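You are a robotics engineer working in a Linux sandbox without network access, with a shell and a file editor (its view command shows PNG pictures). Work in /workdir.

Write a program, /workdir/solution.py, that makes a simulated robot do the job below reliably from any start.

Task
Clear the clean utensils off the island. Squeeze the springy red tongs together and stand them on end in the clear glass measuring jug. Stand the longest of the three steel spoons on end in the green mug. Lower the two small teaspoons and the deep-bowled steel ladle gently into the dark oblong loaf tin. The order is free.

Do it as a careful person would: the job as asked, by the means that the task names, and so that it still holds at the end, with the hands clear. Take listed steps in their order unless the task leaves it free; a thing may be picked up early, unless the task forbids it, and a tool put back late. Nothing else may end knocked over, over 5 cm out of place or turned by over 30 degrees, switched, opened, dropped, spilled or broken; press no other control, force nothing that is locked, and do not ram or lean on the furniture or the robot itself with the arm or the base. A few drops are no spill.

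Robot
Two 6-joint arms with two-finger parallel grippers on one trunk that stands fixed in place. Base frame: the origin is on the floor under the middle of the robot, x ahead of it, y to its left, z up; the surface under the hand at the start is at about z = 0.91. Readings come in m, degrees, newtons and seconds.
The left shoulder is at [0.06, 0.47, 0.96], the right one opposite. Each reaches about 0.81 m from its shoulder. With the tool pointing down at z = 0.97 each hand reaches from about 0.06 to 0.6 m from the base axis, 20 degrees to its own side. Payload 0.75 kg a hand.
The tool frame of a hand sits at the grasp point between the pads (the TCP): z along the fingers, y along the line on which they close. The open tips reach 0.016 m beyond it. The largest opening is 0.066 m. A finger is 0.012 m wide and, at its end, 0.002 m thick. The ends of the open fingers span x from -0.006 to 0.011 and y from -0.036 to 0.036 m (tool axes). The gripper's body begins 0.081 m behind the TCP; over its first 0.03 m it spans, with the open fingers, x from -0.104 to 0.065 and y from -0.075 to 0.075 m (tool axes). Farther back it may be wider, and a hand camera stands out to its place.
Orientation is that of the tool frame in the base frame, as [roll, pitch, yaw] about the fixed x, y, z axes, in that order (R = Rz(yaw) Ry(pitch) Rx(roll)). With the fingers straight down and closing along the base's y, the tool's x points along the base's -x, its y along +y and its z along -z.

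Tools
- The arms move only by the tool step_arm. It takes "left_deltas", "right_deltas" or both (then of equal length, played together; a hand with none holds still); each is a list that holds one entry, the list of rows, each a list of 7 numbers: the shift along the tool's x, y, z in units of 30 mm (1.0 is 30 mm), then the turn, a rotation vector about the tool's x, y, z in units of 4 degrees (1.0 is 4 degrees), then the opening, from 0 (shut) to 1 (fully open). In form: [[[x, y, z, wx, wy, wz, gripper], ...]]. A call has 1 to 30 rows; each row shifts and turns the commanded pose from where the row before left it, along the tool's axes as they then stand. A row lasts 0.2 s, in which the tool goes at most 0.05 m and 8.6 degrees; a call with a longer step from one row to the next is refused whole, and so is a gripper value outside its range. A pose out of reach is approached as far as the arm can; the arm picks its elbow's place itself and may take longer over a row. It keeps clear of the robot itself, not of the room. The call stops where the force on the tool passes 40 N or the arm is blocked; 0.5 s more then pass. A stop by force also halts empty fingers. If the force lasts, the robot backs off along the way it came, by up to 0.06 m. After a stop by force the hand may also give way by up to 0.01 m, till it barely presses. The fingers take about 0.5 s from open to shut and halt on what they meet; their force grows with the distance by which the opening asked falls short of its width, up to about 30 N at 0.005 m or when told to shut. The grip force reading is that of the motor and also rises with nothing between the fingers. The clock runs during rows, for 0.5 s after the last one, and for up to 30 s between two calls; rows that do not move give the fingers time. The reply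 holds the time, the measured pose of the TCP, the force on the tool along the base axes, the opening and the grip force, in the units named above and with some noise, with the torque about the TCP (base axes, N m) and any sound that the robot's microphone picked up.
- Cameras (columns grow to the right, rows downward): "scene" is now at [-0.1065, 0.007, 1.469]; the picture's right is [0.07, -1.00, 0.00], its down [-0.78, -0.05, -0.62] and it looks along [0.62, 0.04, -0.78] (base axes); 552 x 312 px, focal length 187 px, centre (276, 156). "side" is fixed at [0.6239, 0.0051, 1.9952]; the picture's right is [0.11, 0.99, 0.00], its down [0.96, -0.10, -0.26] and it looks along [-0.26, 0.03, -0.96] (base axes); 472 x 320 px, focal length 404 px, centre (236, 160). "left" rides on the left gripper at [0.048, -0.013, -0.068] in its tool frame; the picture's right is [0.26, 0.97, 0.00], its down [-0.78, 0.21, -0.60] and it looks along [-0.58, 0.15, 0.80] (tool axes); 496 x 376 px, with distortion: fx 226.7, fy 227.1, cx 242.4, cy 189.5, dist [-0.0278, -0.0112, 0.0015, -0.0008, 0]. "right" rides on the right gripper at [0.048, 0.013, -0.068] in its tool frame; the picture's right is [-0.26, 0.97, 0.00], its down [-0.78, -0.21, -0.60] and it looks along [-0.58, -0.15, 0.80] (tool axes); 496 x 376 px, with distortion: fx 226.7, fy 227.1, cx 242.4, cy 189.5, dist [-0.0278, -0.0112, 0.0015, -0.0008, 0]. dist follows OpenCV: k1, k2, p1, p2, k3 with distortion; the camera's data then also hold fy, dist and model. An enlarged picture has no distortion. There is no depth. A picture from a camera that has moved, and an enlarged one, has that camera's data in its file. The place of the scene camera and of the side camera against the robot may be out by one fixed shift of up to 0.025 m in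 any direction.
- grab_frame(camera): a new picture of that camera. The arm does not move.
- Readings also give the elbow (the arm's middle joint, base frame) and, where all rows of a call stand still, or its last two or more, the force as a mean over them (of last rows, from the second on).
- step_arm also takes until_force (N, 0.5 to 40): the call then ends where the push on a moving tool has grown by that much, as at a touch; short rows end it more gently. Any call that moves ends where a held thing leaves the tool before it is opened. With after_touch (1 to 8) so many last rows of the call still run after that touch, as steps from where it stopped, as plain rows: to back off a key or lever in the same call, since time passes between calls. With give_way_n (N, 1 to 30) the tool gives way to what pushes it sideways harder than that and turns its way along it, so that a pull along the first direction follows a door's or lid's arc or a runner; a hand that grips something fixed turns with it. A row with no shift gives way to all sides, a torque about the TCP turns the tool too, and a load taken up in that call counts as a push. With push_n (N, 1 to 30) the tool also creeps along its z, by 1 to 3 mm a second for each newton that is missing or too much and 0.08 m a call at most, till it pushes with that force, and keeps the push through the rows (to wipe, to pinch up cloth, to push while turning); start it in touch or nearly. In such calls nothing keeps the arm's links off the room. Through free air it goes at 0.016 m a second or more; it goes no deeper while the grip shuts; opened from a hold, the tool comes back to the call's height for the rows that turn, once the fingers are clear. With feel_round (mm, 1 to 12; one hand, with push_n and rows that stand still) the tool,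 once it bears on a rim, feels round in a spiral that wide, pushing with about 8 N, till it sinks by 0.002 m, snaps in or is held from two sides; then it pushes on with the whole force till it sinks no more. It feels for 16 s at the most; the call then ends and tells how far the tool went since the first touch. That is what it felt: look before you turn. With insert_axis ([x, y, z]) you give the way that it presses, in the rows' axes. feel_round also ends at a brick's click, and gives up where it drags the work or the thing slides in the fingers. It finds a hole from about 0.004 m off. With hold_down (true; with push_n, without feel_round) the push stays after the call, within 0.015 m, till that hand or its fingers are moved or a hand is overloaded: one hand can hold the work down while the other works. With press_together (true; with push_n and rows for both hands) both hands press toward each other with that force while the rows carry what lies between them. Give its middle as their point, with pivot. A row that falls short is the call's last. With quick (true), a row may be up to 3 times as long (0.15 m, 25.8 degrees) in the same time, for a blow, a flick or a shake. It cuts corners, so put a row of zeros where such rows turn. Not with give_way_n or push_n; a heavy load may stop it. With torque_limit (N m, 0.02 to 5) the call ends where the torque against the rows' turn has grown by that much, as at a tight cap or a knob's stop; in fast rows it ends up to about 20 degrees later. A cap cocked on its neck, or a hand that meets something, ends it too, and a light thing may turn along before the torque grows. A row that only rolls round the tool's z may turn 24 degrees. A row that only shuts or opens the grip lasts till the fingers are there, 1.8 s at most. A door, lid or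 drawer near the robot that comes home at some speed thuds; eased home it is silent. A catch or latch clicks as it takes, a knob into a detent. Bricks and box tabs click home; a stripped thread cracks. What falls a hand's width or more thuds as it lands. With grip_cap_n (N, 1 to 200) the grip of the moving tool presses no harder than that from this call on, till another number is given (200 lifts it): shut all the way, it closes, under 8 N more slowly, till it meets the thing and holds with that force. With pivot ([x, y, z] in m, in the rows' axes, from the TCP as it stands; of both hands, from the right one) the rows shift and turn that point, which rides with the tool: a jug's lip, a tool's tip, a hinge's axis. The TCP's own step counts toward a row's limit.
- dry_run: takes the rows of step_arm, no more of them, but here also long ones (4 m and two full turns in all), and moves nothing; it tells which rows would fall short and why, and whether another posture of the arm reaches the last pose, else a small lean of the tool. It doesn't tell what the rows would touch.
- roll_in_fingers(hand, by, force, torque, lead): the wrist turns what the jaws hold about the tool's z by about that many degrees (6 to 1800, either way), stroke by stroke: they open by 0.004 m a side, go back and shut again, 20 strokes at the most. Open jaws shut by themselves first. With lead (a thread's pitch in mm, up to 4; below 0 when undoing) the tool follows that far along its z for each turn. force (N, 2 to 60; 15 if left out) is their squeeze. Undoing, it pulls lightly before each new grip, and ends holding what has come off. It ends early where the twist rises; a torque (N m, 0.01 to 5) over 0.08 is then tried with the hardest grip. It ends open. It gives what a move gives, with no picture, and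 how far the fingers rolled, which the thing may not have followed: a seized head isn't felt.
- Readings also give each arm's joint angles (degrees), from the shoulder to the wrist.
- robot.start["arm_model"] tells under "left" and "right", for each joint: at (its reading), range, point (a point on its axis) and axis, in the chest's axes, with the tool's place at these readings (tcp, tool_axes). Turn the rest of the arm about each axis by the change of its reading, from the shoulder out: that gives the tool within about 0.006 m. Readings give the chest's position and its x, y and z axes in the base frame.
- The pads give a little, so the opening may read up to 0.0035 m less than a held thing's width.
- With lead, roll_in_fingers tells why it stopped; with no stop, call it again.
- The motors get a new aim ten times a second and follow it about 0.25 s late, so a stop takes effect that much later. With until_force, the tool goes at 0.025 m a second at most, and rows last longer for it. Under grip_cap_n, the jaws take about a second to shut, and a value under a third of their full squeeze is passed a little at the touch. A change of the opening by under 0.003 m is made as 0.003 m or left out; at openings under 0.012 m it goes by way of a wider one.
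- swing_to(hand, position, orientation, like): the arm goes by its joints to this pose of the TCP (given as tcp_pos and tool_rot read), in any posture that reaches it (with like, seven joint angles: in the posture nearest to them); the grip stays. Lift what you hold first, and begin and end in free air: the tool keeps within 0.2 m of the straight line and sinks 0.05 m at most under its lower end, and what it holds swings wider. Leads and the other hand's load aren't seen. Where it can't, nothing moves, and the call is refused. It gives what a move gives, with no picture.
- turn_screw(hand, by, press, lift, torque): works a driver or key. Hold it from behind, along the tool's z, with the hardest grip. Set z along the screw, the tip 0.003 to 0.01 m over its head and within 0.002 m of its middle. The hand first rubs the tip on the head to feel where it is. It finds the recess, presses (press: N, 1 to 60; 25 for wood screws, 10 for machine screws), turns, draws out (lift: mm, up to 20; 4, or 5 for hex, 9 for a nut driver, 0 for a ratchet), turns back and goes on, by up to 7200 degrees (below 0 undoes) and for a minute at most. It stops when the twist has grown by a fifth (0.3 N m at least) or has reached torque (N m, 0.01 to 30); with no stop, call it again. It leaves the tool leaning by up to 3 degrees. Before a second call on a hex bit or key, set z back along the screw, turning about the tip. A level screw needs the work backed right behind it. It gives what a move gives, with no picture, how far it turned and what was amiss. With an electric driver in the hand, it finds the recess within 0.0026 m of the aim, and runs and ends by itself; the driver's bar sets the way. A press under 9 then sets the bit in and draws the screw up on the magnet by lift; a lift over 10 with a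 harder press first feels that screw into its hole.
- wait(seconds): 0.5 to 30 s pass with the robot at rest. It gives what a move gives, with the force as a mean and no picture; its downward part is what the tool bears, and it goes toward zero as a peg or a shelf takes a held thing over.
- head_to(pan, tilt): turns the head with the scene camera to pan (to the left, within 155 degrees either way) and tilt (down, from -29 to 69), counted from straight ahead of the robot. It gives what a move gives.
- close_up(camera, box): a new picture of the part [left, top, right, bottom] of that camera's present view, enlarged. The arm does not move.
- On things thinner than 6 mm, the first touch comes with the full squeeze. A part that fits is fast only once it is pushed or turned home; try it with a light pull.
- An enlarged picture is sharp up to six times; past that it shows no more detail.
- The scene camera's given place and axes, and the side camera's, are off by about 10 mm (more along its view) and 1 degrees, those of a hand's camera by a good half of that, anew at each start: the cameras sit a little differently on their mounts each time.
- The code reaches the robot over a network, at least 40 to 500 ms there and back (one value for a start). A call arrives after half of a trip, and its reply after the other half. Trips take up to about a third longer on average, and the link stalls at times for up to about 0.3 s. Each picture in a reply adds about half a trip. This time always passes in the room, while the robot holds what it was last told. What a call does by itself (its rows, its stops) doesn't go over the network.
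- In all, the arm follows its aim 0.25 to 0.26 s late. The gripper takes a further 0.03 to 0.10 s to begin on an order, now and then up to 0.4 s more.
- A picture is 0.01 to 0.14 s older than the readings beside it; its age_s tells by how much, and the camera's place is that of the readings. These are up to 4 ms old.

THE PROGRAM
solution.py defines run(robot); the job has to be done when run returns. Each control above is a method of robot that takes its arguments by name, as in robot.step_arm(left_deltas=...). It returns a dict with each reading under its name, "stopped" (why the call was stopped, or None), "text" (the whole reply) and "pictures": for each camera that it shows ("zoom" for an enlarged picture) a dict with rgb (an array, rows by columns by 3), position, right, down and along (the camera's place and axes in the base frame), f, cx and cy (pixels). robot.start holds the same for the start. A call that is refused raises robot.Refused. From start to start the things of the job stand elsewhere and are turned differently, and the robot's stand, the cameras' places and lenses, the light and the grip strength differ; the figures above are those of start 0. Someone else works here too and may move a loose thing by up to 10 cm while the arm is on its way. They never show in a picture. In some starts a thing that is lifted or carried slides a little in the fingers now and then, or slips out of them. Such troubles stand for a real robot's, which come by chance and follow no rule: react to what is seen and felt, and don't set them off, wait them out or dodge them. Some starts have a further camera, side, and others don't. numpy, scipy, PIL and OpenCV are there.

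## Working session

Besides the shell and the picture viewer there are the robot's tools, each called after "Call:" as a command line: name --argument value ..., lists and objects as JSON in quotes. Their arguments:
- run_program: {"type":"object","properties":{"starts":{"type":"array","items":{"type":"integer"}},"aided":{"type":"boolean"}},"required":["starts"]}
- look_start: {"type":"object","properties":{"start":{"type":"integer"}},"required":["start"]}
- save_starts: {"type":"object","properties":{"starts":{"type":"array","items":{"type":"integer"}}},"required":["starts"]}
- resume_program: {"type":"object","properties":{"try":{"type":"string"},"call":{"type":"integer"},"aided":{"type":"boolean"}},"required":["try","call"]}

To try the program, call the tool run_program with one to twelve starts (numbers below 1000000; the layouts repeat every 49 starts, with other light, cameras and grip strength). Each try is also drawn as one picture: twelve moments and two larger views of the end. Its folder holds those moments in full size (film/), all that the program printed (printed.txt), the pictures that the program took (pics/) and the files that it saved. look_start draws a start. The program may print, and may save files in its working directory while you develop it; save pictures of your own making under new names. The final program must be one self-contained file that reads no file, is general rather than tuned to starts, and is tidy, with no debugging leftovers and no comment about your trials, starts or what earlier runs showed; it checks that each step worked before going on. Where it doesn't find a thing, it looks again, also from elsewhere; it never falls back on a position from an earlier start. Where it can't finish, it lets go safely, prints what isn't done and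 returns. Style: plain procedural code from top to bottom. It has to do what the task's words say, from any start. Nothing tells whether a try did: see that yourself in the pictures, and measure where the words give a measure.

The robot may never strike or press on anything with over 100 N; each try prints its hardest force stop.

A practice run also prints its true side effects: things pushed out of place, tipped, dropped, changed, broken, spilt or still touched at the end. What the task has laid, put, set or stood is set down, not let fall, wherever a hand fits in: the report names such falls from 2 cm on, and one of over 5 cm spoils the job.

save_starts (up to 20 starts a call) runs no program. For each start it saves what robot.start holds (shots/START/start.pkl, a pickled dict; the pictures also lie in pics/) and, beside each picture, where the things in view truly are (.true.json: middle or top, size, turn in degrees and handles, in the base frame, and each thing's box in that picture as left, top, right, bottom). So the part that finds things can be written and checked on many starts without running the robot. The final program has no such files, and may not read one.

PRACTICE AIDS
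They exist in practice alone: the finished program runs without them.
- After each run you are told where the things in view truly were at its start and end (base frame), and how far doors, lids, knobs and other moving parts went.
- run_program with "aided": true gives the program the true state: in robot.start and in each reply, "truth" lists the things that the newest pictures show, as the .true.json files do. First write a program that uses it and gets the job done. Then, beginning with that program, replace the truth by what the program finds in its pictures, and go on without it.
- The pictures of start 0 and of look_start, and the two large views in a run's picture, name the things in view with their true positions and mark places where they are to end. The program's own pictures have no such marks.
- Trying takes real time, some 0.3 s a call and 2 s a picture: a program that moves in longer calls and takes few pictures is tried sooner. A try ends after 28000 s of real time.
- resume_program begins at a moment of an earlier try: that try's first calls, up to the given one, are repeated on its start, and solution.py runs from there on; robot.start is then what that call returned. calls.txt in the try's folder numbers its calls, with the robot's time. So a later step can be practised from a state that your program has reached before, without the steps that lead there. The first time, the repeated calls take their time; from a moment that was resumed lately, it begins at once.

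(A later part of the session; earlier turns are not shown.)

```bash
cd /workdir; cat src/p1.py src/p2.py
```

```text
"""Clear the utensils off the island: teaspoons and ladle into the loaf tin, the long spoon
into the mug, the tongs into the measuring jug.

The things are found by fitting outline models to the head camera's pictures. Each arm is then
calibrated against that map with its own camera. Every utensil is looked at again before it is
gripped, measured in the hand before it goes in, set down by touch and checked afterwards.
Lengths are in metres, angles in radians, poses are 4 x 4 matrices (often stacks of them).
"""
from itertools import product
from types import SimpleNamespace

import cv2
import numpy as np
from numpy import degrees, pi, radians
from numpy.linalg import inv, norm
from scipy.optimize import least_squares
from scipy.spatial import cKDTree
from scipy.spatial.transform import Rotation

TABLE = 0.91
RANDOM = np.random.default_rng(0)


class Trouble(Exception):
    """A step did not work out; the message says which."""


# ---------------------------------------------------------------- geometry

def pose(x=0.0, y=0.0, z=0.0, roll=0.0, pitch=0.0, yaw=0.0):
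    """The pose with this position and these turns about x, y and z; arrays give a stack."""
    values = np.stack(np.broadcast_arrays(x, y, z, roll, pitch, yaw), -1).astype(float)
    flat = values.reshape(-1, 6)
    result = np.tile(np.eye(4), (len(flat), 1, 1))
    result[:, :3, :3] = Rotation.from_euler("xyz", flat[:, 3:]).as_matrix()
    result[:, :3, 3] = flat[:, :3]
    return result.reshape(values.shape[:-1] + (4, 4))


def place_of(frame):
    return frame[..., :3, 3]


def lifted(frame, height):
    return pose(z=height) @ frame


def carried(frame, points):
    """Points given in a frame (or in each of a stack), in the frame's parent."""
    return np.asarray(points) @ np.swapaxes(frame[..., :3, :3], -1, -2) + frame[..., None, :3, 3]


def step_between(start, end):
    """Shift and rotation vector from one pose to another, in the first one's axes."""
    change = inv(start) @ end
    return place_of(change), Rotation.from_matrix(change[..., :3, :3]).as_rotvec()


def over(value, limit):
    return np.maximum(value - limit, 0)


def search(rate, start, spread, levels, count=200):
    """Evolve parameter rows towards the highest rate(rows, level); gives the best and its rate."""
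    best = np.atleast_2d(start).astype(float)
    for done, level in enumerate(levels):
        first, second, third = best[RANDOM.integers(len(best), size=(3, count))]
        noise = RANDOM.normal(size=first.shape) * spread * 0.03 ** (done / (len(levels) - 1))
        rows = np.vstack([best, first + (second - third) * RANDOM.uniform(0, 0.7, (count, 1)) + noise])
        rates = rate(rows, level)
        best = rows[np.argsort(-rates)[:max(12, count // 40)]]
    return best[0], rates.max()


# ---------------------------------------------------------------- the arms' kinematics

SIDE = {"left": 1, "right": -1}
JOINT_SIGNS = {"left": np.array([-1, 1, 1, -1, 1, -1]), "right": np.ones(6)}
JOINT_ZEROS = radians([0, 11.31, -11.31, 0, 0, 0])
JOINT_LOW = radians([-100, -60, 15, -150, 14, -167])
JOINT_HIGH = radians([100, 79, 160, 150, 120, 167])
UPPER_ARM, FOREARM, HAND = 0.30594, 0.3, 0.2


def shoulder(arm):
    return np.array([0.06, 0.47 * SIDE[arm.name], 0.96])


def chain(arm, joints):
    """Poses of elbow, wrist and tool for these joint angles, on an ideal arm."""
    swing, lift, bend, twist, flex, spin = np.moveaxis(joints, -1, 0)
    elbow = pose(*shoulder(arm), pitch=lift, yaw=swing) @ pose(z=UPPER_ARM)
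    wrist = elbow @ pose(pitch=bend) @ pose(z=FOREARM)
    return elbow, wrist, wrist @ pose(pitch=flex, yaw=twist) @ pose(z=HAND, yaw=spin)


def tool_pose(arm, joints=None):
    """Where the calibrated arm's tool is in the map at these joint readings (or at present)."""
    return arm.base @ chain(arm, (arm.joints if joints is None else joints) + arm.offsets)[2]


def joints_for(arm, tool):
    """Joint readings for a tool pose. Far out the tool leans about its TCP to keep the elbow bent."""
    tool = inv(arm.base) @ tool
    point = place_of(tool) - shoulder(arm)
    distance = norm(point, axis=-1, keepdims=True)
    reach = np.clip(distance - 0.162, 0.58, 0.598)
    allowed = np.arccos(np.clip((distance ** 2 + HAND ** 2 - reach ** 2) / (2 * distance * HAND), -1, 1))
    angle = np.arccos(np.clip((tool[..., :3, 2] * point).sum(-1, keepdims=True) / distance, -1, 1))
    axis = np.cross(tool[..., :3, 2], point)
    lean = axis / (norm(axis, axis=-1, keepdims=True) + 1e-9) * over(angle, allowed)
    axes = Rotation.from_rotvec(lean.reshape(-1, 3)).as_matrix().reshape(lean.shape + (3,)) @ tool[..., :3, :3]
    x, y, z = np.moveaxis(point - HAND * axes[..., 2], -1, 0)
    span = np.minimum(x * x + y * y + z * z, reach[..., 0] ** 2)
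    bend = np.arccos(np.clip((span - UPPER_ARM ** 2 - FOREARM ** 2) / (2 * UPPER_ARM * FOREARM), -1, 1))
    swing = np.arctan2(y, x)
    lift = np.arctan2(np.hypot(x, y), z) - np.arctan2(FOREARM * np.sin(bend), UPPER_ARM + FOREARM * np.cos(bend))
    rest = np.swapaxes(pose(pitch=lift + bend, yaw=swing)[..., :3, :3], -1, -2) @ axes
    twist = np.arctan2(rest[..., 1, 2], rest[..., 0, 2])
    flex = np.arccos(np.clip(rest[..., 2, 2], -1, 1))
    spin = np.arctan2(rest[..., 2, 1], -rest[..., 2, 0])
    return (np.stack([swing, lift, bend, twist, flex, spin], -1) - arm.offsets + pi) % (2 * pi) - pi


# ---------------------------------------------------------------- models of the things
# A model has a row for each point: position, tangent, cue and weight (below 0: the cue should be
# absent). The origin is under the thing's middle; x points to the bowl or the tips.

EDGE, BUSY, RED, GREEN, DARK = -1, 8, 9, 10, 11


def part(points, cue, weight):
    points = np.asarray(points, float)
    tangents = np.gradient(points, axis=0) if len(points) > 1 else np.ones((1, 3))
    return np.c_[points, tangents, np.full(len(points), cue), np.full(len(points), weight / len(points))]


def line(x, y, z):
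    return np.stack(np.broadcast_arrays(x, y, z), -1).astype(float)


def arc(long, wide, z, count, half_angle=None, x=0.0):
    half = radians(half_angle or 180 - 180 / count)
    angles = np.linspace(-half, half, count)
    return line(x + long * np.cos(angles), wide * np.sin(angles), z)


def strip(x, half, z, weight):
    """A flat handle: two edges with a clear table beside them."""
    return [piece for side in (-1, 1) for piece in (
        part(line(x, side * half, z), EDGE, weight / 2),
        part(line(x, side * (half + 0.01), z), BUSY, -weight / 3))]


def spoon_model(size):
    x = np.linspace(-0.088, 0.027, 10)
    half = np.interp(x, [-0.08, 0.029], [0.006, 0.0026])
    z = np.interp(x, [-0.075, -0.05, -0.026, 0, 0.027], [0.0025, 0.0045, 0.008, 0.013, 0.0165])
    return np.vstack(strip(x * size, half * size, z * size, 0.48) + [
        part(line(-0.0945, [-0.002, 0.002], 0.003) * size, EDGE, 0.1),
        part(line(-0.0945 * size - np.array([0.009, 0.016]), 0, 0.003), BUSY, -0.15),
        part(arc(0.031, 0.0195, 0.013, 16, 150, 0.0635) * size, EDGE, 0.42),
        part(arc(0.031 * size + 0.01, 0.0195 * size + 0.011, 0.011 * size, 10, 140, 0.0635 * size), BUSY, -0.25)])


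def ladle_model():
    x = np.linspace(-0.08, 0.05, 12)
    half = np.interp(x, [-0.08, -0.03, 0.02], [0.0085, 0.006, 0.0048])
    z = np.interp(x, [-0.08, -0.05, -0.02, 0, 0.02, 0.05], [0.031, 0.023, 0.0135, 0.008, 0.004, 0.002])
    rim = carried(pose(0.07, 0, 0.032, pitch=radians(-70)), arc(0.028, 0.028, 0, 14, 150))
    hook = carried(pose(-0.087, 0, 0.0165, roll=pi / 2), arc(0.0125, 0.0125, 0, 10))
    return np.vstack(strip(x, half, z, 0.46) + [
        part(hook, BUSY, 0.14),
        part(line(-0.116, [-0.01, 0.01], 0.018), BUSY, -0.07),
        part(rim, EDGE, 0.3),
        part(line(0.085, [0, 0.012, -0.012, 0], [0.03, 0.035, 0.035, 0.045]), BUSY, 0.1),
        part(arc(0.05, 0.05, 0.025, 7, 90, 0.075), BUSY, -0.12)])


def tongs_model(gape):
    """Red grips and tips with bare steel between them; gape is half the distance of the tips."""
    pieces = [part([[-0.125, 0, 0.028], [-0.14, 0, 0.015]], RED, 0.08)]
    for side in (-1, 1):
        for x, beside, weight in ((np.linspace(-0.099, 0.037, 16), 0, 0.27), (np.linspace(0.09, 0.135, 8), 0, 0.19),
                                  (np.array([0.044, 0.046, 0.081, 0.083, 0.142, 0.146]), 0, -0.14),
                                  (np.linspace(-0.1, 0.13, 6), 0.028, -0.1)):
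            y = side * (np.interp(x, [-0.127, 0.142], [0.0065, gape]) + beside)
            across, up = np.resize([[-0.002, -0.007], [0.002, 0.007], [0.002, -0.007], [-0.002, 0.007]], (len(x), 2)).T
            pieces.append(part(line(x, y + across, 0.015 + up), RED, weight))
    return np.vstack(pieces)


def oblong(long, wide, z, count):
    along = np.linspace(-0.85, 0.85, count)
    return [edge for side in (-1, 1) for edge in (line(long * along, side * wide, z),
                                                  line(side * long, wide * along, z))]


def tin_model():
    return np.vstack([part(edge, cue, weight)
                      for grow, cue, weight in ((0, EDGE, 0.15), (-0.006, DARK, 0.1), (0.007, DARK, -0.08))
                      for edge in oblong(0.125 + grow, 0.065 + grow, 0.07, 6)])


def flanks(foot, top, low, high, weight):
    """The outline of a round vessel, whose model is always turned to face the camera."""
    return [part(line(0, side * np.linspace(foot, top, 6), np.linspace(low, high, 6)), EDGE, weight / 2)
            for side in (-1, 1)]


def mug_model():
    return np.vstack(flanks(0.0378, 0.039, 0.012, 0.085, 0.16) + [
        part(arc(0.038, 0.038, 0.0955, 16), EDGE, 0.3),
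        part(arc(0.036, 0.036, 0.001, 7, 70), EDGE, 0.12),
        part(np.vstack([arc(0.039, 0.039, z, 5, 55) for z in (0.012, 0.05, 0.086)]), GREEN, 0.42),
        part(np.vstack([arc(0.02, 0.02, 0.095, 5), arc(0.05, 0.05, 0, 5, 70)]), GREEN, -0.3)])


def jug_model():
    return np.vstack(flanks(0.0405, 0.0525, 0.012, 0.105, 0.26) + [
        part(arc(0.054, 0.054, 0.119, 24), EDGE, 0.38),
        part(arc(0.0385, 0.0385, 0.002, 20), EDGE, 0.36),
        part(np.vstack([arc(0.02, 0.02, 0.007, 6), arc(0.053, 0.053, 0, 6, 70)]), BUSY, -0.3)])


MODELS = {"tin": tin_model(), "mug": mug_model(), "tongs": tongs_model(0.0345), "jug": jug_model(),
          "ladle": ladle_model(), "spoon": spoon_model(1), "teaspoon": spoon_model(0.74)}
ROUND = ("mug", "jug")
VESSELS = ("tin",) + ROUND
STEEL = ("ladle", "spoon", "teaspoon")


# ---------------------------------------------------------------- pictures

def given_camera(picture):
    frame = np.eye(4)
    axes = np.array([picture["right"], picture["down"], picture["along"]], float).T
    frame[:3, :3] = Rotation.from_matrix(axes).as_matrix()
    frame[:3, 3] = picture["position"]
    return frame


def cue_maps(rgb):
    """Maps from 0 to 1: edges in eight directions, any edge, red, green and dark."""
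    smooth = cv2.GaussianBlur(rgb.astype(np.float32), (0, 0), 0.9)
    grey = smooth.mean(2)
    light = 8 * (cv2.dilate(grey, np.ones((7, 7))) + 12)
    across, down = cv2.Sobel(grey, cv2.CV_32F, 1, 0) / light, cv2.Sobel(grey, cv2.CV_32F, 0, 1) / light
    slope, direction = np.hypot(across, down), np.arctan2(down, across) + pi / 2
    busy = 1.2 * over(slope, 0.008) / (over(slope, 0.008) + 0.025)
    ridge = busy * (slope / (cv2.dilate(slope, np.ones((3, 3))) + 1e-6)) ** 1.5
    edges = [ridge * np.square(np.square(np.cos(direction - k * pi / 8))) for k in range(8)]
    red, green, blue = np.moveaxis(smooth, 2, 0)
    tints = [((red - np.maximum(green, blue)) / (red + 10) - 0.25) / 0.2 * ((green - blue) / (red + 10) < 0.15),
             ((green - np.maximum(red, blue)) / (green + 10) - 0.1) / 0.15,
             (0.55 - grey / np.percentile(grey, 85)) / 0.15]
    return np.array(edges + [busy] + [np.clip(tint, 0, 1) for tint in tints], np.float32)


def make_view(picture, camera):
    """A picture without distortion, with its camera's pose in the map and the pixels that count."""
    rgb, focal = picture["rgb"], picture["f"]
    if picture.get("dist") is not None:
        lens = np.array([[focal, 0, picture["cx"] - 0.5], [0, picture["fy"], picture["cy"] - 0.5], [0, 0, 1]])
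        plain = lens.copy()
        plain[1, 1] = focal
        rgb = cv2.undistort(rgb, lens, np.array(picture["dist"], float), None, plain)
    seen = np.zeros(rgb.shape[:2], np.float32)
    seen[3:-3, 3:-3] = 1
    return SimpleNamespace(rgb=rgb, camera=camera, focal=focal, centre=np.array([picture["cx"], picture["cy"]]),
                           seen=seen, cues=cue_maps(rgb), widened={})


def pixels_of(view, points):
    local = carried(inv(view.camera), points)
    return view.centre + view.focal * local[..., :2] / np.maximum(local[..., 2:], 1e-3)


def widened(view, radius):
    """The cue maps, spread so that a model some pixels off still meets them."""
    if radius not in view.widened:
        disc = cv2.getStructuringElement(cv2.MORPH_ELLIPSE, (2 * radius + 1,) * 2)
        view.widened[radius] = np.array([
            cv2.GaussianBlur(cue if index == BUSY else cv2.dilate(cue, disc), (0, 0), 0.6 + 0.5 * radius)
            for index, cue in enumerate(view.cues)])
    return view.widened[radius]


def match(view, model, poses, radius=0):
    """How well the model fits at each pose (1 at best), and how much of it is in sight."""
    frames = (inv(view.camera) @ poses).astype(np.float32)
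    model = model.astype(np.float32)
    points = carried(frames, model[:, :3])
    tangents = model[:, 3:6] @ np.swapaxes(frames[..., :3, :3], -1, -2)
    depth = np.maximum(points[..., 2], 1e-3)
    x, y = points[..., 0] / depth, points[..., 1] / depth
    direction = np.arctan2(tangents[..., 1] - y * tangents[..., 2], tangents[..., 0] - x * tangents[..., 2])
    cue = np.where(model[:, 6] == EDGE, np.rint(direction * (8 / pi)).astype(int) & 7, model[:, 6].astype(int))
    column = np.clip(x * view.focal + view.centre[0], 0, view.seen.shape[1] - 1).astype(int)
    row = np.clip(y * view.focal + view.centre[1], 0, view.seen.shape[0] - 1).astype(int)
    seen, wanted = view.seen[row, column], np.maximum(model[:, 7], 0)
    return (widened(view, radius)[cue, row, column] * seen) @ model[:, 7] + 0.25 * (1 - seen) @ wanted, seen @ wanted


def facing(view, kind, frame):
    """The pose at which a thing's model is seen: round vessels are turned to the camera."""
    if kind not in ROUND:
        return frame
    x, y, z = np.moveaxis(place_of(frame), -1, 0)
    return pose(x, y, z, yaw=np.arctan2(view.camera[1, 3] - y, view.camera[0, 3] - x))


def outline(view, thing):
    model = MODELS[thing.kind]
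    points = model[model[:, 7] > 0, :3]
    if thing.kind == "tin":
        points = np.vstack([points] + oblong(0.125, 0.065, 0.07, 2) + oblong(0.112, 0.05, 0, 2))
    return carried(facing(view, thing.kind, thing.pose), points)


def hide(view, points):
    """Leave the convex patch that these points cover out of all further fits."""
    corners = cv2.convexHull(np.clip(pixels_of(view, points), -5000, 5000).astype(np.int32))
    cv2.fillConvexPoly(view.seen, corners, 0)
    cv2.polylines(view.seen, [corners], True, 0, 3)


def hide_thing(view, thing):
    points = outline(view, thing)
    if thing.kind in VESSELS:
        return hide(view, points)
    points = np.vstack([points + [0, 0, 0.005], points - [0, 0, 0.005]])
    x = carried(inv(thing.pose), points)[:, 0]
    for start in np.sort(x)[::8]:
        hide(view, points[(x >= start) & (x <= start + 0.055)])


def fit_lying(view, kind, guess, spread=0.008, rise=0.0):
    """Refine the pose of a thing on the table; with rise its height is free too."""
    reach = view.focal * spread / norm(place_of(guess) - place_of(view.camera))
    ray = place_of(inv(guess) @ view.camera)

    def poses(rows):
        x, y, yaw, z = np.moveaxis(rows, -1, 0)
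        return guess @ pose(x + z * ray[0] / ray[2], y + z * ray[1] / ray[2], z, yaw=yaw)

    def rate(rows, radius):
        return match(view, MODELS[kind], facing(view, kind, poses(rows)), radius)[0]

    levels = [min(radius, int(reach * 0.7) + 1) for radius in (6, 6, 3, 3, 1, 1, 0, 0, 0, 0)]
    frame = poses(search(rate, np.zeros(4), [spread, spread, spread * 9, rise], levels, 300)[0])
    return frame, likeness(view, kind, frame)


def likeness(view, kind, frame):
    """The model's match; a steel thing also needs the end of its handle and a bowl that shines."""
    score = match(view, MODELS[kind], facing(view, kind, frame))[0]
    if kind not in STEEL:
        return score
    points = MODELS[kind][MODELS[kind][:, 7] > 0, :3]
    end, end_seen = match(view, part(points[points[:, 0] < 0.8 * points[:, 0].min()], BUSY, 1), frame)
    corners = pixels_of(view, carried(frame, points[points[:, 0] > 0.55 * points[:, 0].max()]))
    bowl = cv2.fillConvexPoly(np.zeros_like(view.seen), cv2.convexHull(corners.astype(np.int32)), 1)
    grey, shine = view.rgb.min(2), 0.6
    if (bowl * view.seen).sum() > 0.6 * bowl.sum() + 10:
        table = np.percentile(grey[cv2.dilate(bowl, np.ones((25, 25))) > bowl], 80) + 1
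        dull, bright = np.percentile(grey[bowl * view.seen > 0], [10, 99]) / table
        shine = np.clip(min(bright - 1, 0.75 - dull) / 0.25, 0, 1)
    return score * np.clip(0.2 + (end + 0.25 * (1 - end_seen)) / 0.7, 0, 1) * (0.55 + 0.45 * shine)


def candidates(view, kind, count):
    """The likeliest poses of a kind of thing anywhere within reach in this view."""
    step = 0.005 if kind != "tin" else 0.01
    x, y = np.mgrid[0.15:0.8:step, -0.65:0.65:step].reshape(2, -1)
    model = MODELS[kind]
    probe = {"tin": ([0, 0, 0.07], DARK), "mug": ([0, 0, 0.03], GREEN), "tongs": ([0, 0, 0.015], RED),
             "jug": ([0, 0.054, 0.118], BUSY)}.get(kind, ([0, 0, 0.01], BUSY))
    likely, in_sight = match(view, part([probe[0]], probe[1], 1), pose(x, y, TABLE), 6 if kind == "tongs" else 1)
    spots = np.c_[x, y][(in_sight > 0) & (likely > (0.03 if kind == "jug" else 0.3))]
    yaws = np.arange(0, {"tin": pi, "mug": 0.01, "jug": 0.01}.get(kind, 2 * pi), radians(6))
    if not len(spots):
        return []
    upright = facing(view, kind, pose(*spots.T, TABLE))
    scores = np.array([match(view, model, upright @ pose(yaw=yaw), 2)[0] for yaw in yaws])
    found = []
    for _ in range(count):
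        turn, spot = np.unravel_index(scores.argmax(), scores.shape)
        found.append(fit_lying(view, kind, upright[spot] @ pose(yaw=yaws[turn]), 0.004))
        scores[np.ix_(np.cos(yaws - yaws[turn]) > 0.8, norm(spots - spots[spot], axis=1) < 0.03)] = -9
    return found
```

```bash
cd /workdir; cat src/p3.py src/p4.py src/p5.py
```

```text
# ---------------------------------------------------------------- calibration

def unhidden(view, thing, things):
    """The model of a thing in the map, without the points that the tin or the mug cover."""
    frame = facing(view, thing.kind, thing.pose)
    model = MODELS[thing.kind].copy()
    model[:, :3], model[:, 3:6] = carried(frame, model[:, :3]), model[:, 3:6] @ frame[:3, :3].T
    eye = place_of(view.camera)
    for other in things:
        nearer = norm(place_of(other.pose) - eye) < norm(place_of(frame) - eye) or thing.kind not in VESSELS
        if other.kind in ("tin", "mug") and other is not thing and nearer:
            hull = cv2.convexHull(pixels_of(view, outline(view, other)).astype(np.float32))
            model = model[[cv2.pointPolygonTest(hull, tuple(pixel), True) < -2
                           for pixel in pixels_of(view, model[:, :3])]]
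    return model


def register(view, things):
    """Find a hand camera's true pose from the mapped things in its picture; gives their pixels."""
    for spread, levels, count in (([0.012] * 3 + [0.06] * 3, [6, 6, 3, 3, 3, 1, 1], 2000),
                                  ([0.003] * 3 + [0.008] * 3, [1, 1, 1, 0, 0, 0, 0, 0, 0, 0, 0, 0], 400)):
        model, camera = np.vstack([unhidden(view, thing, things) for thing in things]), view.camera

        def rate(rows, radius):
            return match(view, model, camera @ inv(pose(*rows.T)) @ inv(camera), radius)[0]

        view.camera = camera @ pose(*search(rate, np.zeros(6), spread, levels, count)[0])
    points = np.array([row[:3] for row in model[model[:, 7] > 0][::9]
                       if match(view, np.r_[row[:7], 1][None], np.eye(4))[1]]).reshape(-1, 3)
    score, in_sight = match(view, model, np.eye(4))
    quality = (score - 0.25 * (over(model[:, 7], 0).sum() - in_sight)) / max(in_sight, 2)
    return points, quality


def calibrate(arm):
    """Fit the arm's joint offsets, its place in the map and its camera's seat to what it saw."""
    usual = np.array([0.05] * 6 + [0.015] * 3 + [0.012] * 3 + [0.005] * 3 + [0.008] * 3)
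    sighted = np.array([joints for joints, _, _ in arm.sightings])

    def adopt(values):
        values = values * usual
        arm.offsets, arm.seat = values[:6], pose(*values[12:])
        arm.base = pose(0.4, 0, TABLE) @ pose(*values[6:12]) @ pose(-0.4, 0, -TABLE)

    def misses(values):
        adopt(values)
        errors = [values]
        for camera, (_, points, rays) in zip(tool_pose(arm, sighted) @ arm.mount @ arm.seat, arm.sightings):
            local = carried(inv(camera), points)
            errors.append((local[:, :2] / local[:, 2:] - rays).ravel() / 0.012)
        return np.concatenate(errors)

    adopt(least_squares(misses, np.zeros(18), loss="soft_l1", f_scale=1.5).x)


# ---------------------------------------------------------------- moving

FULLY_OPEN = 0.066
FINGER_LENGTH = 0.016


def read(world, reply):
    for name, arm in world.arms.items():
        arm.joints = radians(np.delete(reply[name + "_joint angles"], 2)) * JOINT_SIGNS[name] + JOINT_ZEROS
        arm.width = reply[name + "_width"]


def drag(joints, directions):
    """How far sag and friction leave each joint from its aim after moving in these directions."""
    load = np.sin(joints[..., 1:2])
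    sag = np.array([0, 0.86, 0.25, 0, 0, 0]) + np.array([0, 1.2, 0.12, 0, 0, 0]) * load
    friction = np.array([0.22, 0.95, 0.5, 0.37, 0.27, 0.27]) + np.array([0, 0.45, -0.1, 0, 0, 0]) * load
    return radians(sag - friction * directions)


def row_sizes(poses):
    """The steps between poses as shares of the longest row allowed."""
    shifts, turns = step_between(poses[:-1], poses[1:])
    return np.maximum(norm(shifts, axis=1) / 0.048, norm(turns, axis=1) / radians(8.3))


def between(knots, places):
    return np.stack([np.interp(places, np.arange(len(knots)), column) for column in knots.T], -1)


def follow(world, arm, path, pace):
    """Run through these joint readings with an eased start and end; gives why it stopped, if it did."""
    knots = np.vstack([arm.joints, path])
    fine = np.linspace(0, len(knots) - 1, 20 * len(knots))
    effort = np.r_[0, np.cumsum(row_sizes(chain(arm, between(knots, fine))[2]) + 1e-9)]
    count = int(effort[-1] / pace) + 3
    speeds = np.minimum(3, 1 + np.minimum(np.arange(count), np.arange(count)[::-1]))
    stations = between(knots, np.interp(np.cumsum(speeds) / speeds.sum() * effort[-1], effort, fine))
    aims = [arm.aim]
    for before, station in zip(np.vstack([arm.joints, stations]), stations):
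        arm.directions = np.where(abs(station - before) > radians(0.02), np.sign(station - before), arm.directions)
        aim = station - drag(station, arm.directions)
        parts = int(row_sizes(chain(arm, np.array([aims[-1], aim]))[2])[0]) + 1
        aims += list(np.linspace(aims[-1], aim, parts + 1)[1:])
    poses = chain(arm, np.array(aims))[2]
    shifts, turns = step_between(poses[:-1], poses[1:])
    rows = np.c_[shifts / 0.03, degrees(turns) / 4, np.full(len(shifts), arm.opening / FULLY_OPEN)]
    for first in range(0, len(rows), 30):
        reply = world.robot.step_arm(**{arm.name + "_deltas": [rows[first:first + 30].tolist()]})
        read(world, reply)
        if reply["stopped"]:
            arm.aim = arm.joints
            return reply["stopped"]
    arm.aim = arm.joints - drag(arm.joints, arm.directions)
    return None


def straight(arm, target):
    """Joint readings along the straight line from where the tool is to the target."""
    start = tool_pose(arm)
    shift, turn = step_between(start, target)
    shares = np.linspace(0, 1, 9)[1:, None]
    steps = pose(*(shares * shift).T)
    steps[:, :3, :3] = Rotation.from_rotvec(shares * turn).as_matrix()
    path = np.unwrap(np.vstack([arm.joints, joints_for(arm, start @ steps)]), axis=0)[1:]
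    return np.clip(path, JOINT_LOW - radians(6), JOINT_HIGH + radians(6))


def move(world, arm, path, pace=0.9):
    """Follow a path to its end. On a nearly straight arm mere friction reads as a force stop."""
    knots = np.vstack([arm.joints, path])
    places = np.linspace(0, len(knots) - 1, 20 * len(knots))
    for _ in range(3):
        passed = places[norm(between(knots, places) - arm.joints, axis=1).argmin()]
        stopped = follow(world, arm, knots[min(int(passed) + 1, len(knots) - 1):], pace)
        if not stopped:
            return
        if "force" not in stopped or arm.joints[2] > radians(42):
            break
    raise Trouble(f"the {arm.name} arm was {stopped}")


def move_straight(world, arm, target, pace=0.5):
    move(world, arm, straight(arm, target), pace)


def lower(world, arm, height):
    """Ease the TCP down to a height in short steps; gives what is left where something bears first."""
    stalls = 0
    for _ in range(10):
        start = tool_pose(arm)
        step = min(start[2, 3] - height, 0.007)
        if step < 0.001 or stalls > 0.008:
            break
        stopped = follow(world, arm, straight(arm, lifted(start, -step - 0.0007)), 0.1)
        if stopped and "force" not in stopped:
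            raise Trouble(f"the {arm.name} arm was {stopped}")
        sunk = start[2, 3] - tool_pose(arm)[2, 3]
        stalls += 0.0007 + max(step, 0.003) - sunk if sunk < 0.5 * step else -stalls
        note("lower", round(step, 4), round(sunk, 4))  #DEV
    return tool_pose(arm)[2, 3] - height


def set_opening(world, arm, opening, steps=1):
    arm.opening = opening
    for _ in range(3):
        widths = np.linspace(np.clip(arm.width, 0, FULLY_OPEN), opening, steps + 1)[1:]
        reply = world.robot.step_arm(**{arm.name + "_deltas": [[[0.0] * 6 + [width / FULLY_OPEN]
                                                                for width in widths.tolist()]]})
        read(world, reply)
        if not reply["stopped"]:
            return
        arm.aim = arm.joints


# ---------------------------------------------------------------- planning

TONGS_SHUT = tongs_model(0.006)
FLOOR = {"tin": 0.002, "mug": 0.007, "jug": 0.007}
RIM = {"tin": 0.07, "mug": 0.095, "jug": 0.119}
VESSEL_FOR = {"teaspoon": "tin", "ladle": "tin", "spoon": "mug", "tongs": "jug"}
END = {"teaspoon": 0.07, "ladle": 0.1, "spoon": 0.0945, "tongs": 0.138}
# A hold: the best place along the thing, how far from there is still good, the opening before the
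# grip and after it, the most that the shut fingers may read, and the arm of the tongs that is
# taken alone (0 for the whole thing).
HOLDS = {"teaspoon": SimpleNamespace(along=-0.008, leeway=0.012, opening=0.032, release=0.018, width=0.012, leg=0),
         "ladle": SimpleNamespace(along=-0.012, leeway=0.025, opening=0.038, release=0.024, width=0.021, leg=0),
         "spoon": SimpleNamespace(along=-0.025, leeway=0.01, opening=0.034, release=0.04, width=0.015, leg=0),
         "tongs": SimpleNamespace(along=-0.02, leeway=0.015, opening=0.06, release=0.066, width=0.024, leg=0)}
LEG_HOLDS = [SimpleNamespace(along=0.005, leeway=0.018, opening=0.026, release=0.022, width=0.014, leg=leg)
             for leg in (-1, 1)]


def held_model(kind):
    return TONGS_SHUT if kind == "tongs" else MODELS[kind]


def body_points(model):
    return model[model[:, 7] > 0, :3]


def finger_balls(opening):
    """Balls (x, y, z, radius) that fill the two wedge-shaped fingers, in the tool's axes."""
    balls = []
    for back in (0.004, 0.015, 0.028, 0.042, 0.056, 0.07):
        radius = min(0.0015 + 0.22 * back, 0.015)
        balls += [[0.0025 + edge * (0.007 + 0.243 * back - radius), side * (opening / 2 + radius),
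                   FINGER_LENGTH - back, radius] for side in (-1, 1) for edge in (-1, 1)]
    return np.array(balls)


def body_balls(arm):
    rail = [[x, y, -0.096, 0.016] for x in (-0.015, 0.015) for y in (-0.06, -0.03, 0, 0.03, 0.06)]
    return np.array(rail + [[0.054, -0.014 * SIDE[arm.name], -0.08, 0.018], [-0.055, 0, -0.112, 0.024],
                            [-0.09, 0, -0.118, 0.026], [0, 0, -0.14, 0.045], [0, 0, -HAND, 0.04]])


def obstacles(world, ignored=None):
    """Points on everything that is mapped."""
    clouds = [np.zeros((1, 3))]
    for thing in world.things:
        if thing is ignored or (thing.placed and VESSEL_FOR[thing.kind] == "tin"):
            continue
        if thing.kind == "tin":
            points = [edge for z in np.linspace(0.01, 0.07, 7)
                      for edge in oblong(0.107 + 0.16 * z, 0.047 + 0.16 * z, z, 25)] + oblong(0.125, 0.065, 0.07, 25)
        elif thing.kind in ROUND:
            foot, top = (0.037, 0.038) if thing.kind == "mug" else (0.039, 0.054)
            points = [arc(*[foot + (top - foot) * share] * 2, RIM[thing.kind] * share, 36)
                      for share in np.linspace(0, 1, 10)]
        else:
            points = [body_points(MODELS[thing.kind])]
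        clouds.append(carried(thing.pose, np.vstack(points)))
    return cKDTree(np.vstack(clouds))


def gaps(arm, joints, cloud, balls):
    """For balls on the tool and along the forearm: the gap to the obstacles, and their undersides."""
    _, wrist, tool = (arm.base @ frame for frame in chain(arm, joints + arm.offsets))
    centres = np.concatenate([carried(tool, balls[..., :3]), carried(wrist, line(0, 0, [-0.07, -0.14]))], -2)
    radii = np.r_[balls.reshape(-1, *balls.shape[-2:])[0, :, 3], 0.04, 0.04]
    distances = np.minimum(cloud.query(centres, distance_upper_bound=0.08)[0], 0.08)
    return distances - radii, centres - line(0, 0, radii)


def posture_cost(arm, tools, cloud, openings, margin, lean_costs):
    """Joint readings for stacks of tool poses (one stack a stage), and what speaks against them."""
    joints = joints_for(arm, tools)
    reached = tool_pose(arm, joints)
    body = body_balls(arm)
    gap, undersides = gaps(arm, joints, cloud, np.array([[np.vstack([finger_balls(width), body])] for width in openings]))
    lean = np.arccos(np.clip((reached[..., :3, 2] * tools[..., :3, 2]).sum(-1), -1, 1))
    cost = 3 * degrees(over(joints, JOINT_HIGH) + over(JOINT_LOW, joints)).sum(-1)
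    cost += 3000 * norm(place_of(reached) - place_of(tools), axis=-1)
    cost += degrees(lean) * np.array(lean_costs)[:, None]
    cost += 3 * (over(margin, gap.min(-1)) / 0.01) ** 2 + 20 * over(margin / 2.5, gap.min(-1)) / 0.01
    cost += (over(TABLE + 0.07, undersides[..., -len(body) - 2:, 2].min(-1)) / 0.015) ** 2
    return joints, cost.sum(0) + 0.2 * degrees(over(abs(np.diff(joints, axis=0)), 0.7)).sum((0, -1))


def grasp_pose(frame, hold, flip, rows):
    """Fingertips on the table astride the handle; rows hold the place along it and three tilts."""
    along, tilt, side, skew = np.moveaxis(rows, -1, 0)
    rise = hold.opening / 2 * abs(np.sin(side)) + 0.007 * abs(np.sin(tilt)) + 0.008 * np.cos(tilt)
    return (frame @ pose(along, hold.leg * (0.0197 + 0.104 * along), rise, side, tilt, skew + 0.104 * hold.leg)
            @ pose(roll=pi, yaw=flip * pi) @ pose(-0.0025, 0, 0.008 - FINGER_LENGTH))


def look_poses(frame, grasp, flip):
    """Where the hand camera sees the whole item, and where it takes its last look."""
    ahead = frame[:3, 0] * (-0.04 if flip else 0.05)
    return pose(*(ahead + [0, 0, 0.12])) @ grasp, lifted(grasp, 0.045)


def in_hand(tool, frame):
    """The item's pose in the tool's axes once the fingers have centred and aligned it."""
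    seen = inv(tool) @ frame
    axis = seen[..., :3, 0]
    return pose(seen[..., 0, 3], 0, seen[..., 2, 3], pitch=np.arctan2(-axis[..., 2], axis[..., 0])) \
        @ pose(roll=pi * (np.cross(axis, seen[..., :3, 2])[..., 1] > 0))


def pick_cost(arm, frame, hold, flip, rows, cloud):
    grasp = grasp_pose(frame, hold, flip, rows)
    stages = np.array([*look_poses(frame, grasp, flip), grasp, lifted(grasp, 0.11)])
    joints, cost = posture_cost(arm, stages, cloud, [FULLY_OPEN, hold.opening + 0.006, hold.opening, hold.width],
                                0.018, [0, 0, 1, 0])
    cost += (((rows - [hold.along, 0, 0, 0]) / [hold.leeway, radians(16), 0.0045 / hold.opening, radians(4)]) ** 2).sum(-1)
    return joints[-1], cost + 5 * over(abs(rows[:, 0] - hold.along) / hold.leeway, 1.5)


def item_stages(vessel, kind, rows):
    """The item's poses above the vessel, half way in and at rest."""
    if vessel.kind == "tin":
        along, aside, tilt, side, turn = np.moveaxis(rows, -1, 0)
        rest = vessel.pose @ pose(along, aside, FLOOR["tin"], side, tilt) @ pose(yaw=turn)
        return np.array([lifted(rest, 0.095), lifted(rest, 0.045), rest])
    heading, lean, side = np.moveaxis(rows, -1, 0)
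    upright = pose(roll=side) @ pose(roll=pi, pitch=pi / 2 + lean) @ pose(-END[kind], 0, -0.013)
    axis = pose(*place_of(vessel.pose), yaw=heading)
    back, rim = -0.014 if kind == "spoon" else -0.004, RIM[vessel.kind]
    return np.array([axis @ pose(x, 0, z) @ upright
                     for x, z in ((-0.008, rim + 0.025), (-0.008, rim / 2), (back, FLOOR[vessel.kind]))])


def place_choices(world, arm, vessel, kind):
    """The ways to put an item in: for each the best figures and how far from them is still good."""
    if vessel.kind != "tin":
        heading = np.arctan2(*(place_of(vessel.pose) - shoulder(arm))[1::-1])
        return [(np.array([heading, radians(22 if kind == "spoon" else 15), 0]), radians([35, 4, 2.5]))]
    if kind == "ladle":
        return [(np.array([0, 0, 0, 0, turn]), np.r_[0.002, 0.004, radians([2.5, 7, 2])]) for turn in (0, pi)]
    taken = [(inv(vessel.pose) @ thing.pose)[1, 3] for thing in world.things
             if thing.placed and thing.kind == "teaspoon"]
    sides = [-np.sign(taken[0]) or 1] if taken else [-1, 1]
    return [(np.array([0, 0.02 * side, 0, 0, turn]), np.r_[0.014, 0.007, radians([5, 9, 5])])
            for turn in (0, pi) for side in sides]


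def place_cost(arm, vessel, kind, grip, choice, rows, cloud):
    tools, hold = item_stages(vessel, kind, rows) @ inv(grip), HOLDS[kind]
    cost = (((rows - choice[0]) / choice[1]) ** 2).sum(-1)
    if vessel.kind == "tin":
        joints, posture = posture_cost(arm, tools, cloud, [hold.release] * 3, 0.014, [0, 0.05, 2])
        return joints[0], cost + posture + 3000 * over(abs(rows[:, 0]) + END[kind], 0.1)
    tools = np.concatenate([tools, tools[-1:] @ pose(z=-0.07)])
    joints, posture = posture_cost(arm, tools, cloud, [hold.width] * 2 + [hold.release] * 2, 0.018, [2, 2, 2, 0])
    return joints[0], cost + posture + 0.1 * degrees(over(radians(24), joints[..., 4].min(0)))


def arms_reaching(world, *frames):
    return [arm for arm in world.arms.values() if all(norm(place_of(frame) - shoulder(arm)) < 0.82 for frame in frames)]


def plan_job(world, item, vessel):
    """Choose arm, grip and way of putting in, all together."""
    cloud, hold, plans = obstacles(world, item), HOLDS[item.kind], []
    for arm, flip in product(arms_reaching(world, item.pose, vessel.pose), (0, 1)):
        for choice in place_choices(world, arm, vessel, item.kind):
            def rate(rows, _):
                start, picking = pick_cost(arm, item.pose, hold, flip, rows[:, :4], cloud)
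                grip = in_hand(grasp_pose(item.pose, hold, flip, rows[:, :4]), item.pose)
                end, placing = place_cost(arm, vessel, item.kind, grip, choice, rows[:, 4:], cloud)
                return -(picking + placing + 0.3 * abs(end - start).max(-1) + 0.1 * abs(start - arm.joints).max(-1))

            spread = np.r_[hold.leeway, radians([20, 8, 5]), choice[1]]
            best, score = search(rate, np.r_[hold.along, 0, 0, 0, choice[0]], spread, range(14), 60)
            plans.append(SimpleNamespace(arm=arm, hold=hold, flip=flip, grasp=best[:4], choice=choice, cost=-score,
                                         picking=pick_cost(arm, item.pose, hold, flip, best[None, :4], cloud)[1][0]))
    return min(plans, key=lambda plan: plan.cost, default=SimpleNamespace(cost=np.inf, picking=np.inf))


def plan_placing(world, arm, item, vessel, grip, choice):
    """The item's poses above the vessel, half way in and at rest, when it is held like this."""
    cloud = obstacles(world, item)

    def rate(rows, _):
        return -(place_cost(arm, vessel, item.kind, grip, choice, rows, cloud)[1]
                 + 0.3 * abs(joints_for(arm, item_stages(vessel, item.kind, rows)[0] @ inv(grip)) - arm.joints).max(-1))

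    best, score = search(rate, choice[0], choice[1], range(14), 80)
    return item_stages(vessel, item.kind, best), -score


def free_spot(world, item, vessel, views):
    """The nearest bare place for an item where the arm that reaches its vessel has room to grip it."""
    x, y, yaw = np.mgrid[-0.2:0.21:0.01, -0.2:0.21:0.01, -0.8:0.81:0.2].reshape(3, -1)
    frames = pose(x, y) @ item.pose @ pose(yaw=yaw)
    cloud, points = obstacles(world, item), body_points(MODELS[item.kind])[::3]
    body, middle = carried(frames, points), place_of(frames @ pose(HOLDS[item.kind].along))
    home = min((shoulder(arm) for arm in world.arms.values()), key=lambda home: norm(home - place_of(vessel.pose)))
    front = min(thing.pose[0, 3] for thing in world.things if thing.kind in VESSELS)
    cost = np.hypot(x, y) + 0.04 * abs(yaw) + 10 * over(0.025, cloud.query(body, distance_upper_bound=0.03)[0].min(-1))
    cost += 5 * over(0.095, cloud.query(middle + [0, 0, 0.08], distance_upper_bound=0.1)[0])
    cost += 3 * over(abs(norm(middle - home, axis=1) - 0.45), 0.16) + 10 * over(front, body[..., 0].min(-1))
    patch = part(np.vstack([points * [1.1, 1, 0] + [0, side, 0] for side in (-0.025, 0, 0.025)]), BUSY, 1)
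    clutter, in_sight = np.sum([match(hide_known(fresh(view), world.things), patch, frames, 1) for view in views], 0)
    return frames[np.argmin(cost + 2 * (clutter - 0.25 * (len(views) - in_sight)) / (in_sight + 0.1))]


def plan_shift(world, item, spot):
    """Choose arm and grip for moving an item to a spot on the table; tongs may go by one of their arms."""
    cloud, plans = obstacles(world, item), []
    holds = LEG_HOLDS if item.kind == "tongs" else [SimpleNamespace(**{**vars(HOLDS[item.kind]), "leeway": 0.025})]
    for arm, hold, flip in product(arms_reaching(world, item.pose, spot), holds, (0, 1)):
        def rate(rows, _):
            (start, first), (end, second) = (pick_cost(arm, frame, hold, flip, rows, cloud) for frame in (item.pose, spot))
            return -(first + 0.5 * second + 0.3 * abs(end - start).max(-1) + 0.1 * abs(start - arm.joints).max(-1))

        best, score = search(rate, [hold.along, 0, 0, 0], np.r_[hold.leeway, radians([20, 8, 5])], range(12), 50)
        plans.append(SimpleNamespace(arm=arm, hold=hold, flip=flip, grasp=best, cost=-score))
    return min(plans, key=lambda plan: plan.cost, default=SimpleNamespace(cost=np.inf))


def travel(world, arm, goal, load=None, grip=None):
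    """Cross to these joint readings on the lowest way that clears everything."""
    cloud = obstacles(world, load)
    balls = np.vstack([finger_balls(arm.opening), body_balls(arm)])
    if load:
        points = carried(grip, body_points(held_model(load.kind))[::2])
        balls = np.vstack([balls, np.c_[points, np.full(len(points), 0.003)]])
    mapped = np.array([place_of(thing.pose) for thing in world.things] + [[0.4, 0, 0]])
    ends = np.array([arm.joints, np.clip(goal, JOINT_LOW - radians(6), JOINT_HIGH + radians(6))])
    ways = []
    for height in np.arange(0, 0.21, 0.02):
        raised = np.unwrap([ends, joints_for(arm, lifted(tool_pose(arm, ends), height))], axis=0)[1]
        raised = np.clip(raised, JOINT_LOW - radians(6), JOINT_HIGH + radians(6))
        knots = np.array([ends[0], 0.9 * raised[0] + 0.1 * raised[1], 0.1 * raised[0] + 0.9 * raised[1], ends[1]])
        gap, under = gaps(arm, between(knots, np.r_[0:1:5j, 1:2:25j, 2:3:5j]), cloud, balls)
        unmapped = (under[..., 0] > mapped[:, 0].max() + 0.08) | (abs(under[..., 1]) > abs(mapped[:, 1]).max() + 0.1)
        room = np.minimum(gap, under[..., 2] - TABLE - np.where(unmapped, 0.13, 0.06)).min(-1)
        wanted = np.minimum(0.03, np.interp(np.arange(35), [0, 5, 29, 34], [room[0], 0.03, 0.03, room[-1]]))
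        ways.append((100 * over(wanted, room).max() + 3 * height, knots))
    move(world, arm, min(ways, key=lambda way: way[0])[1][1:], 0.75 if load else 0.95)
```

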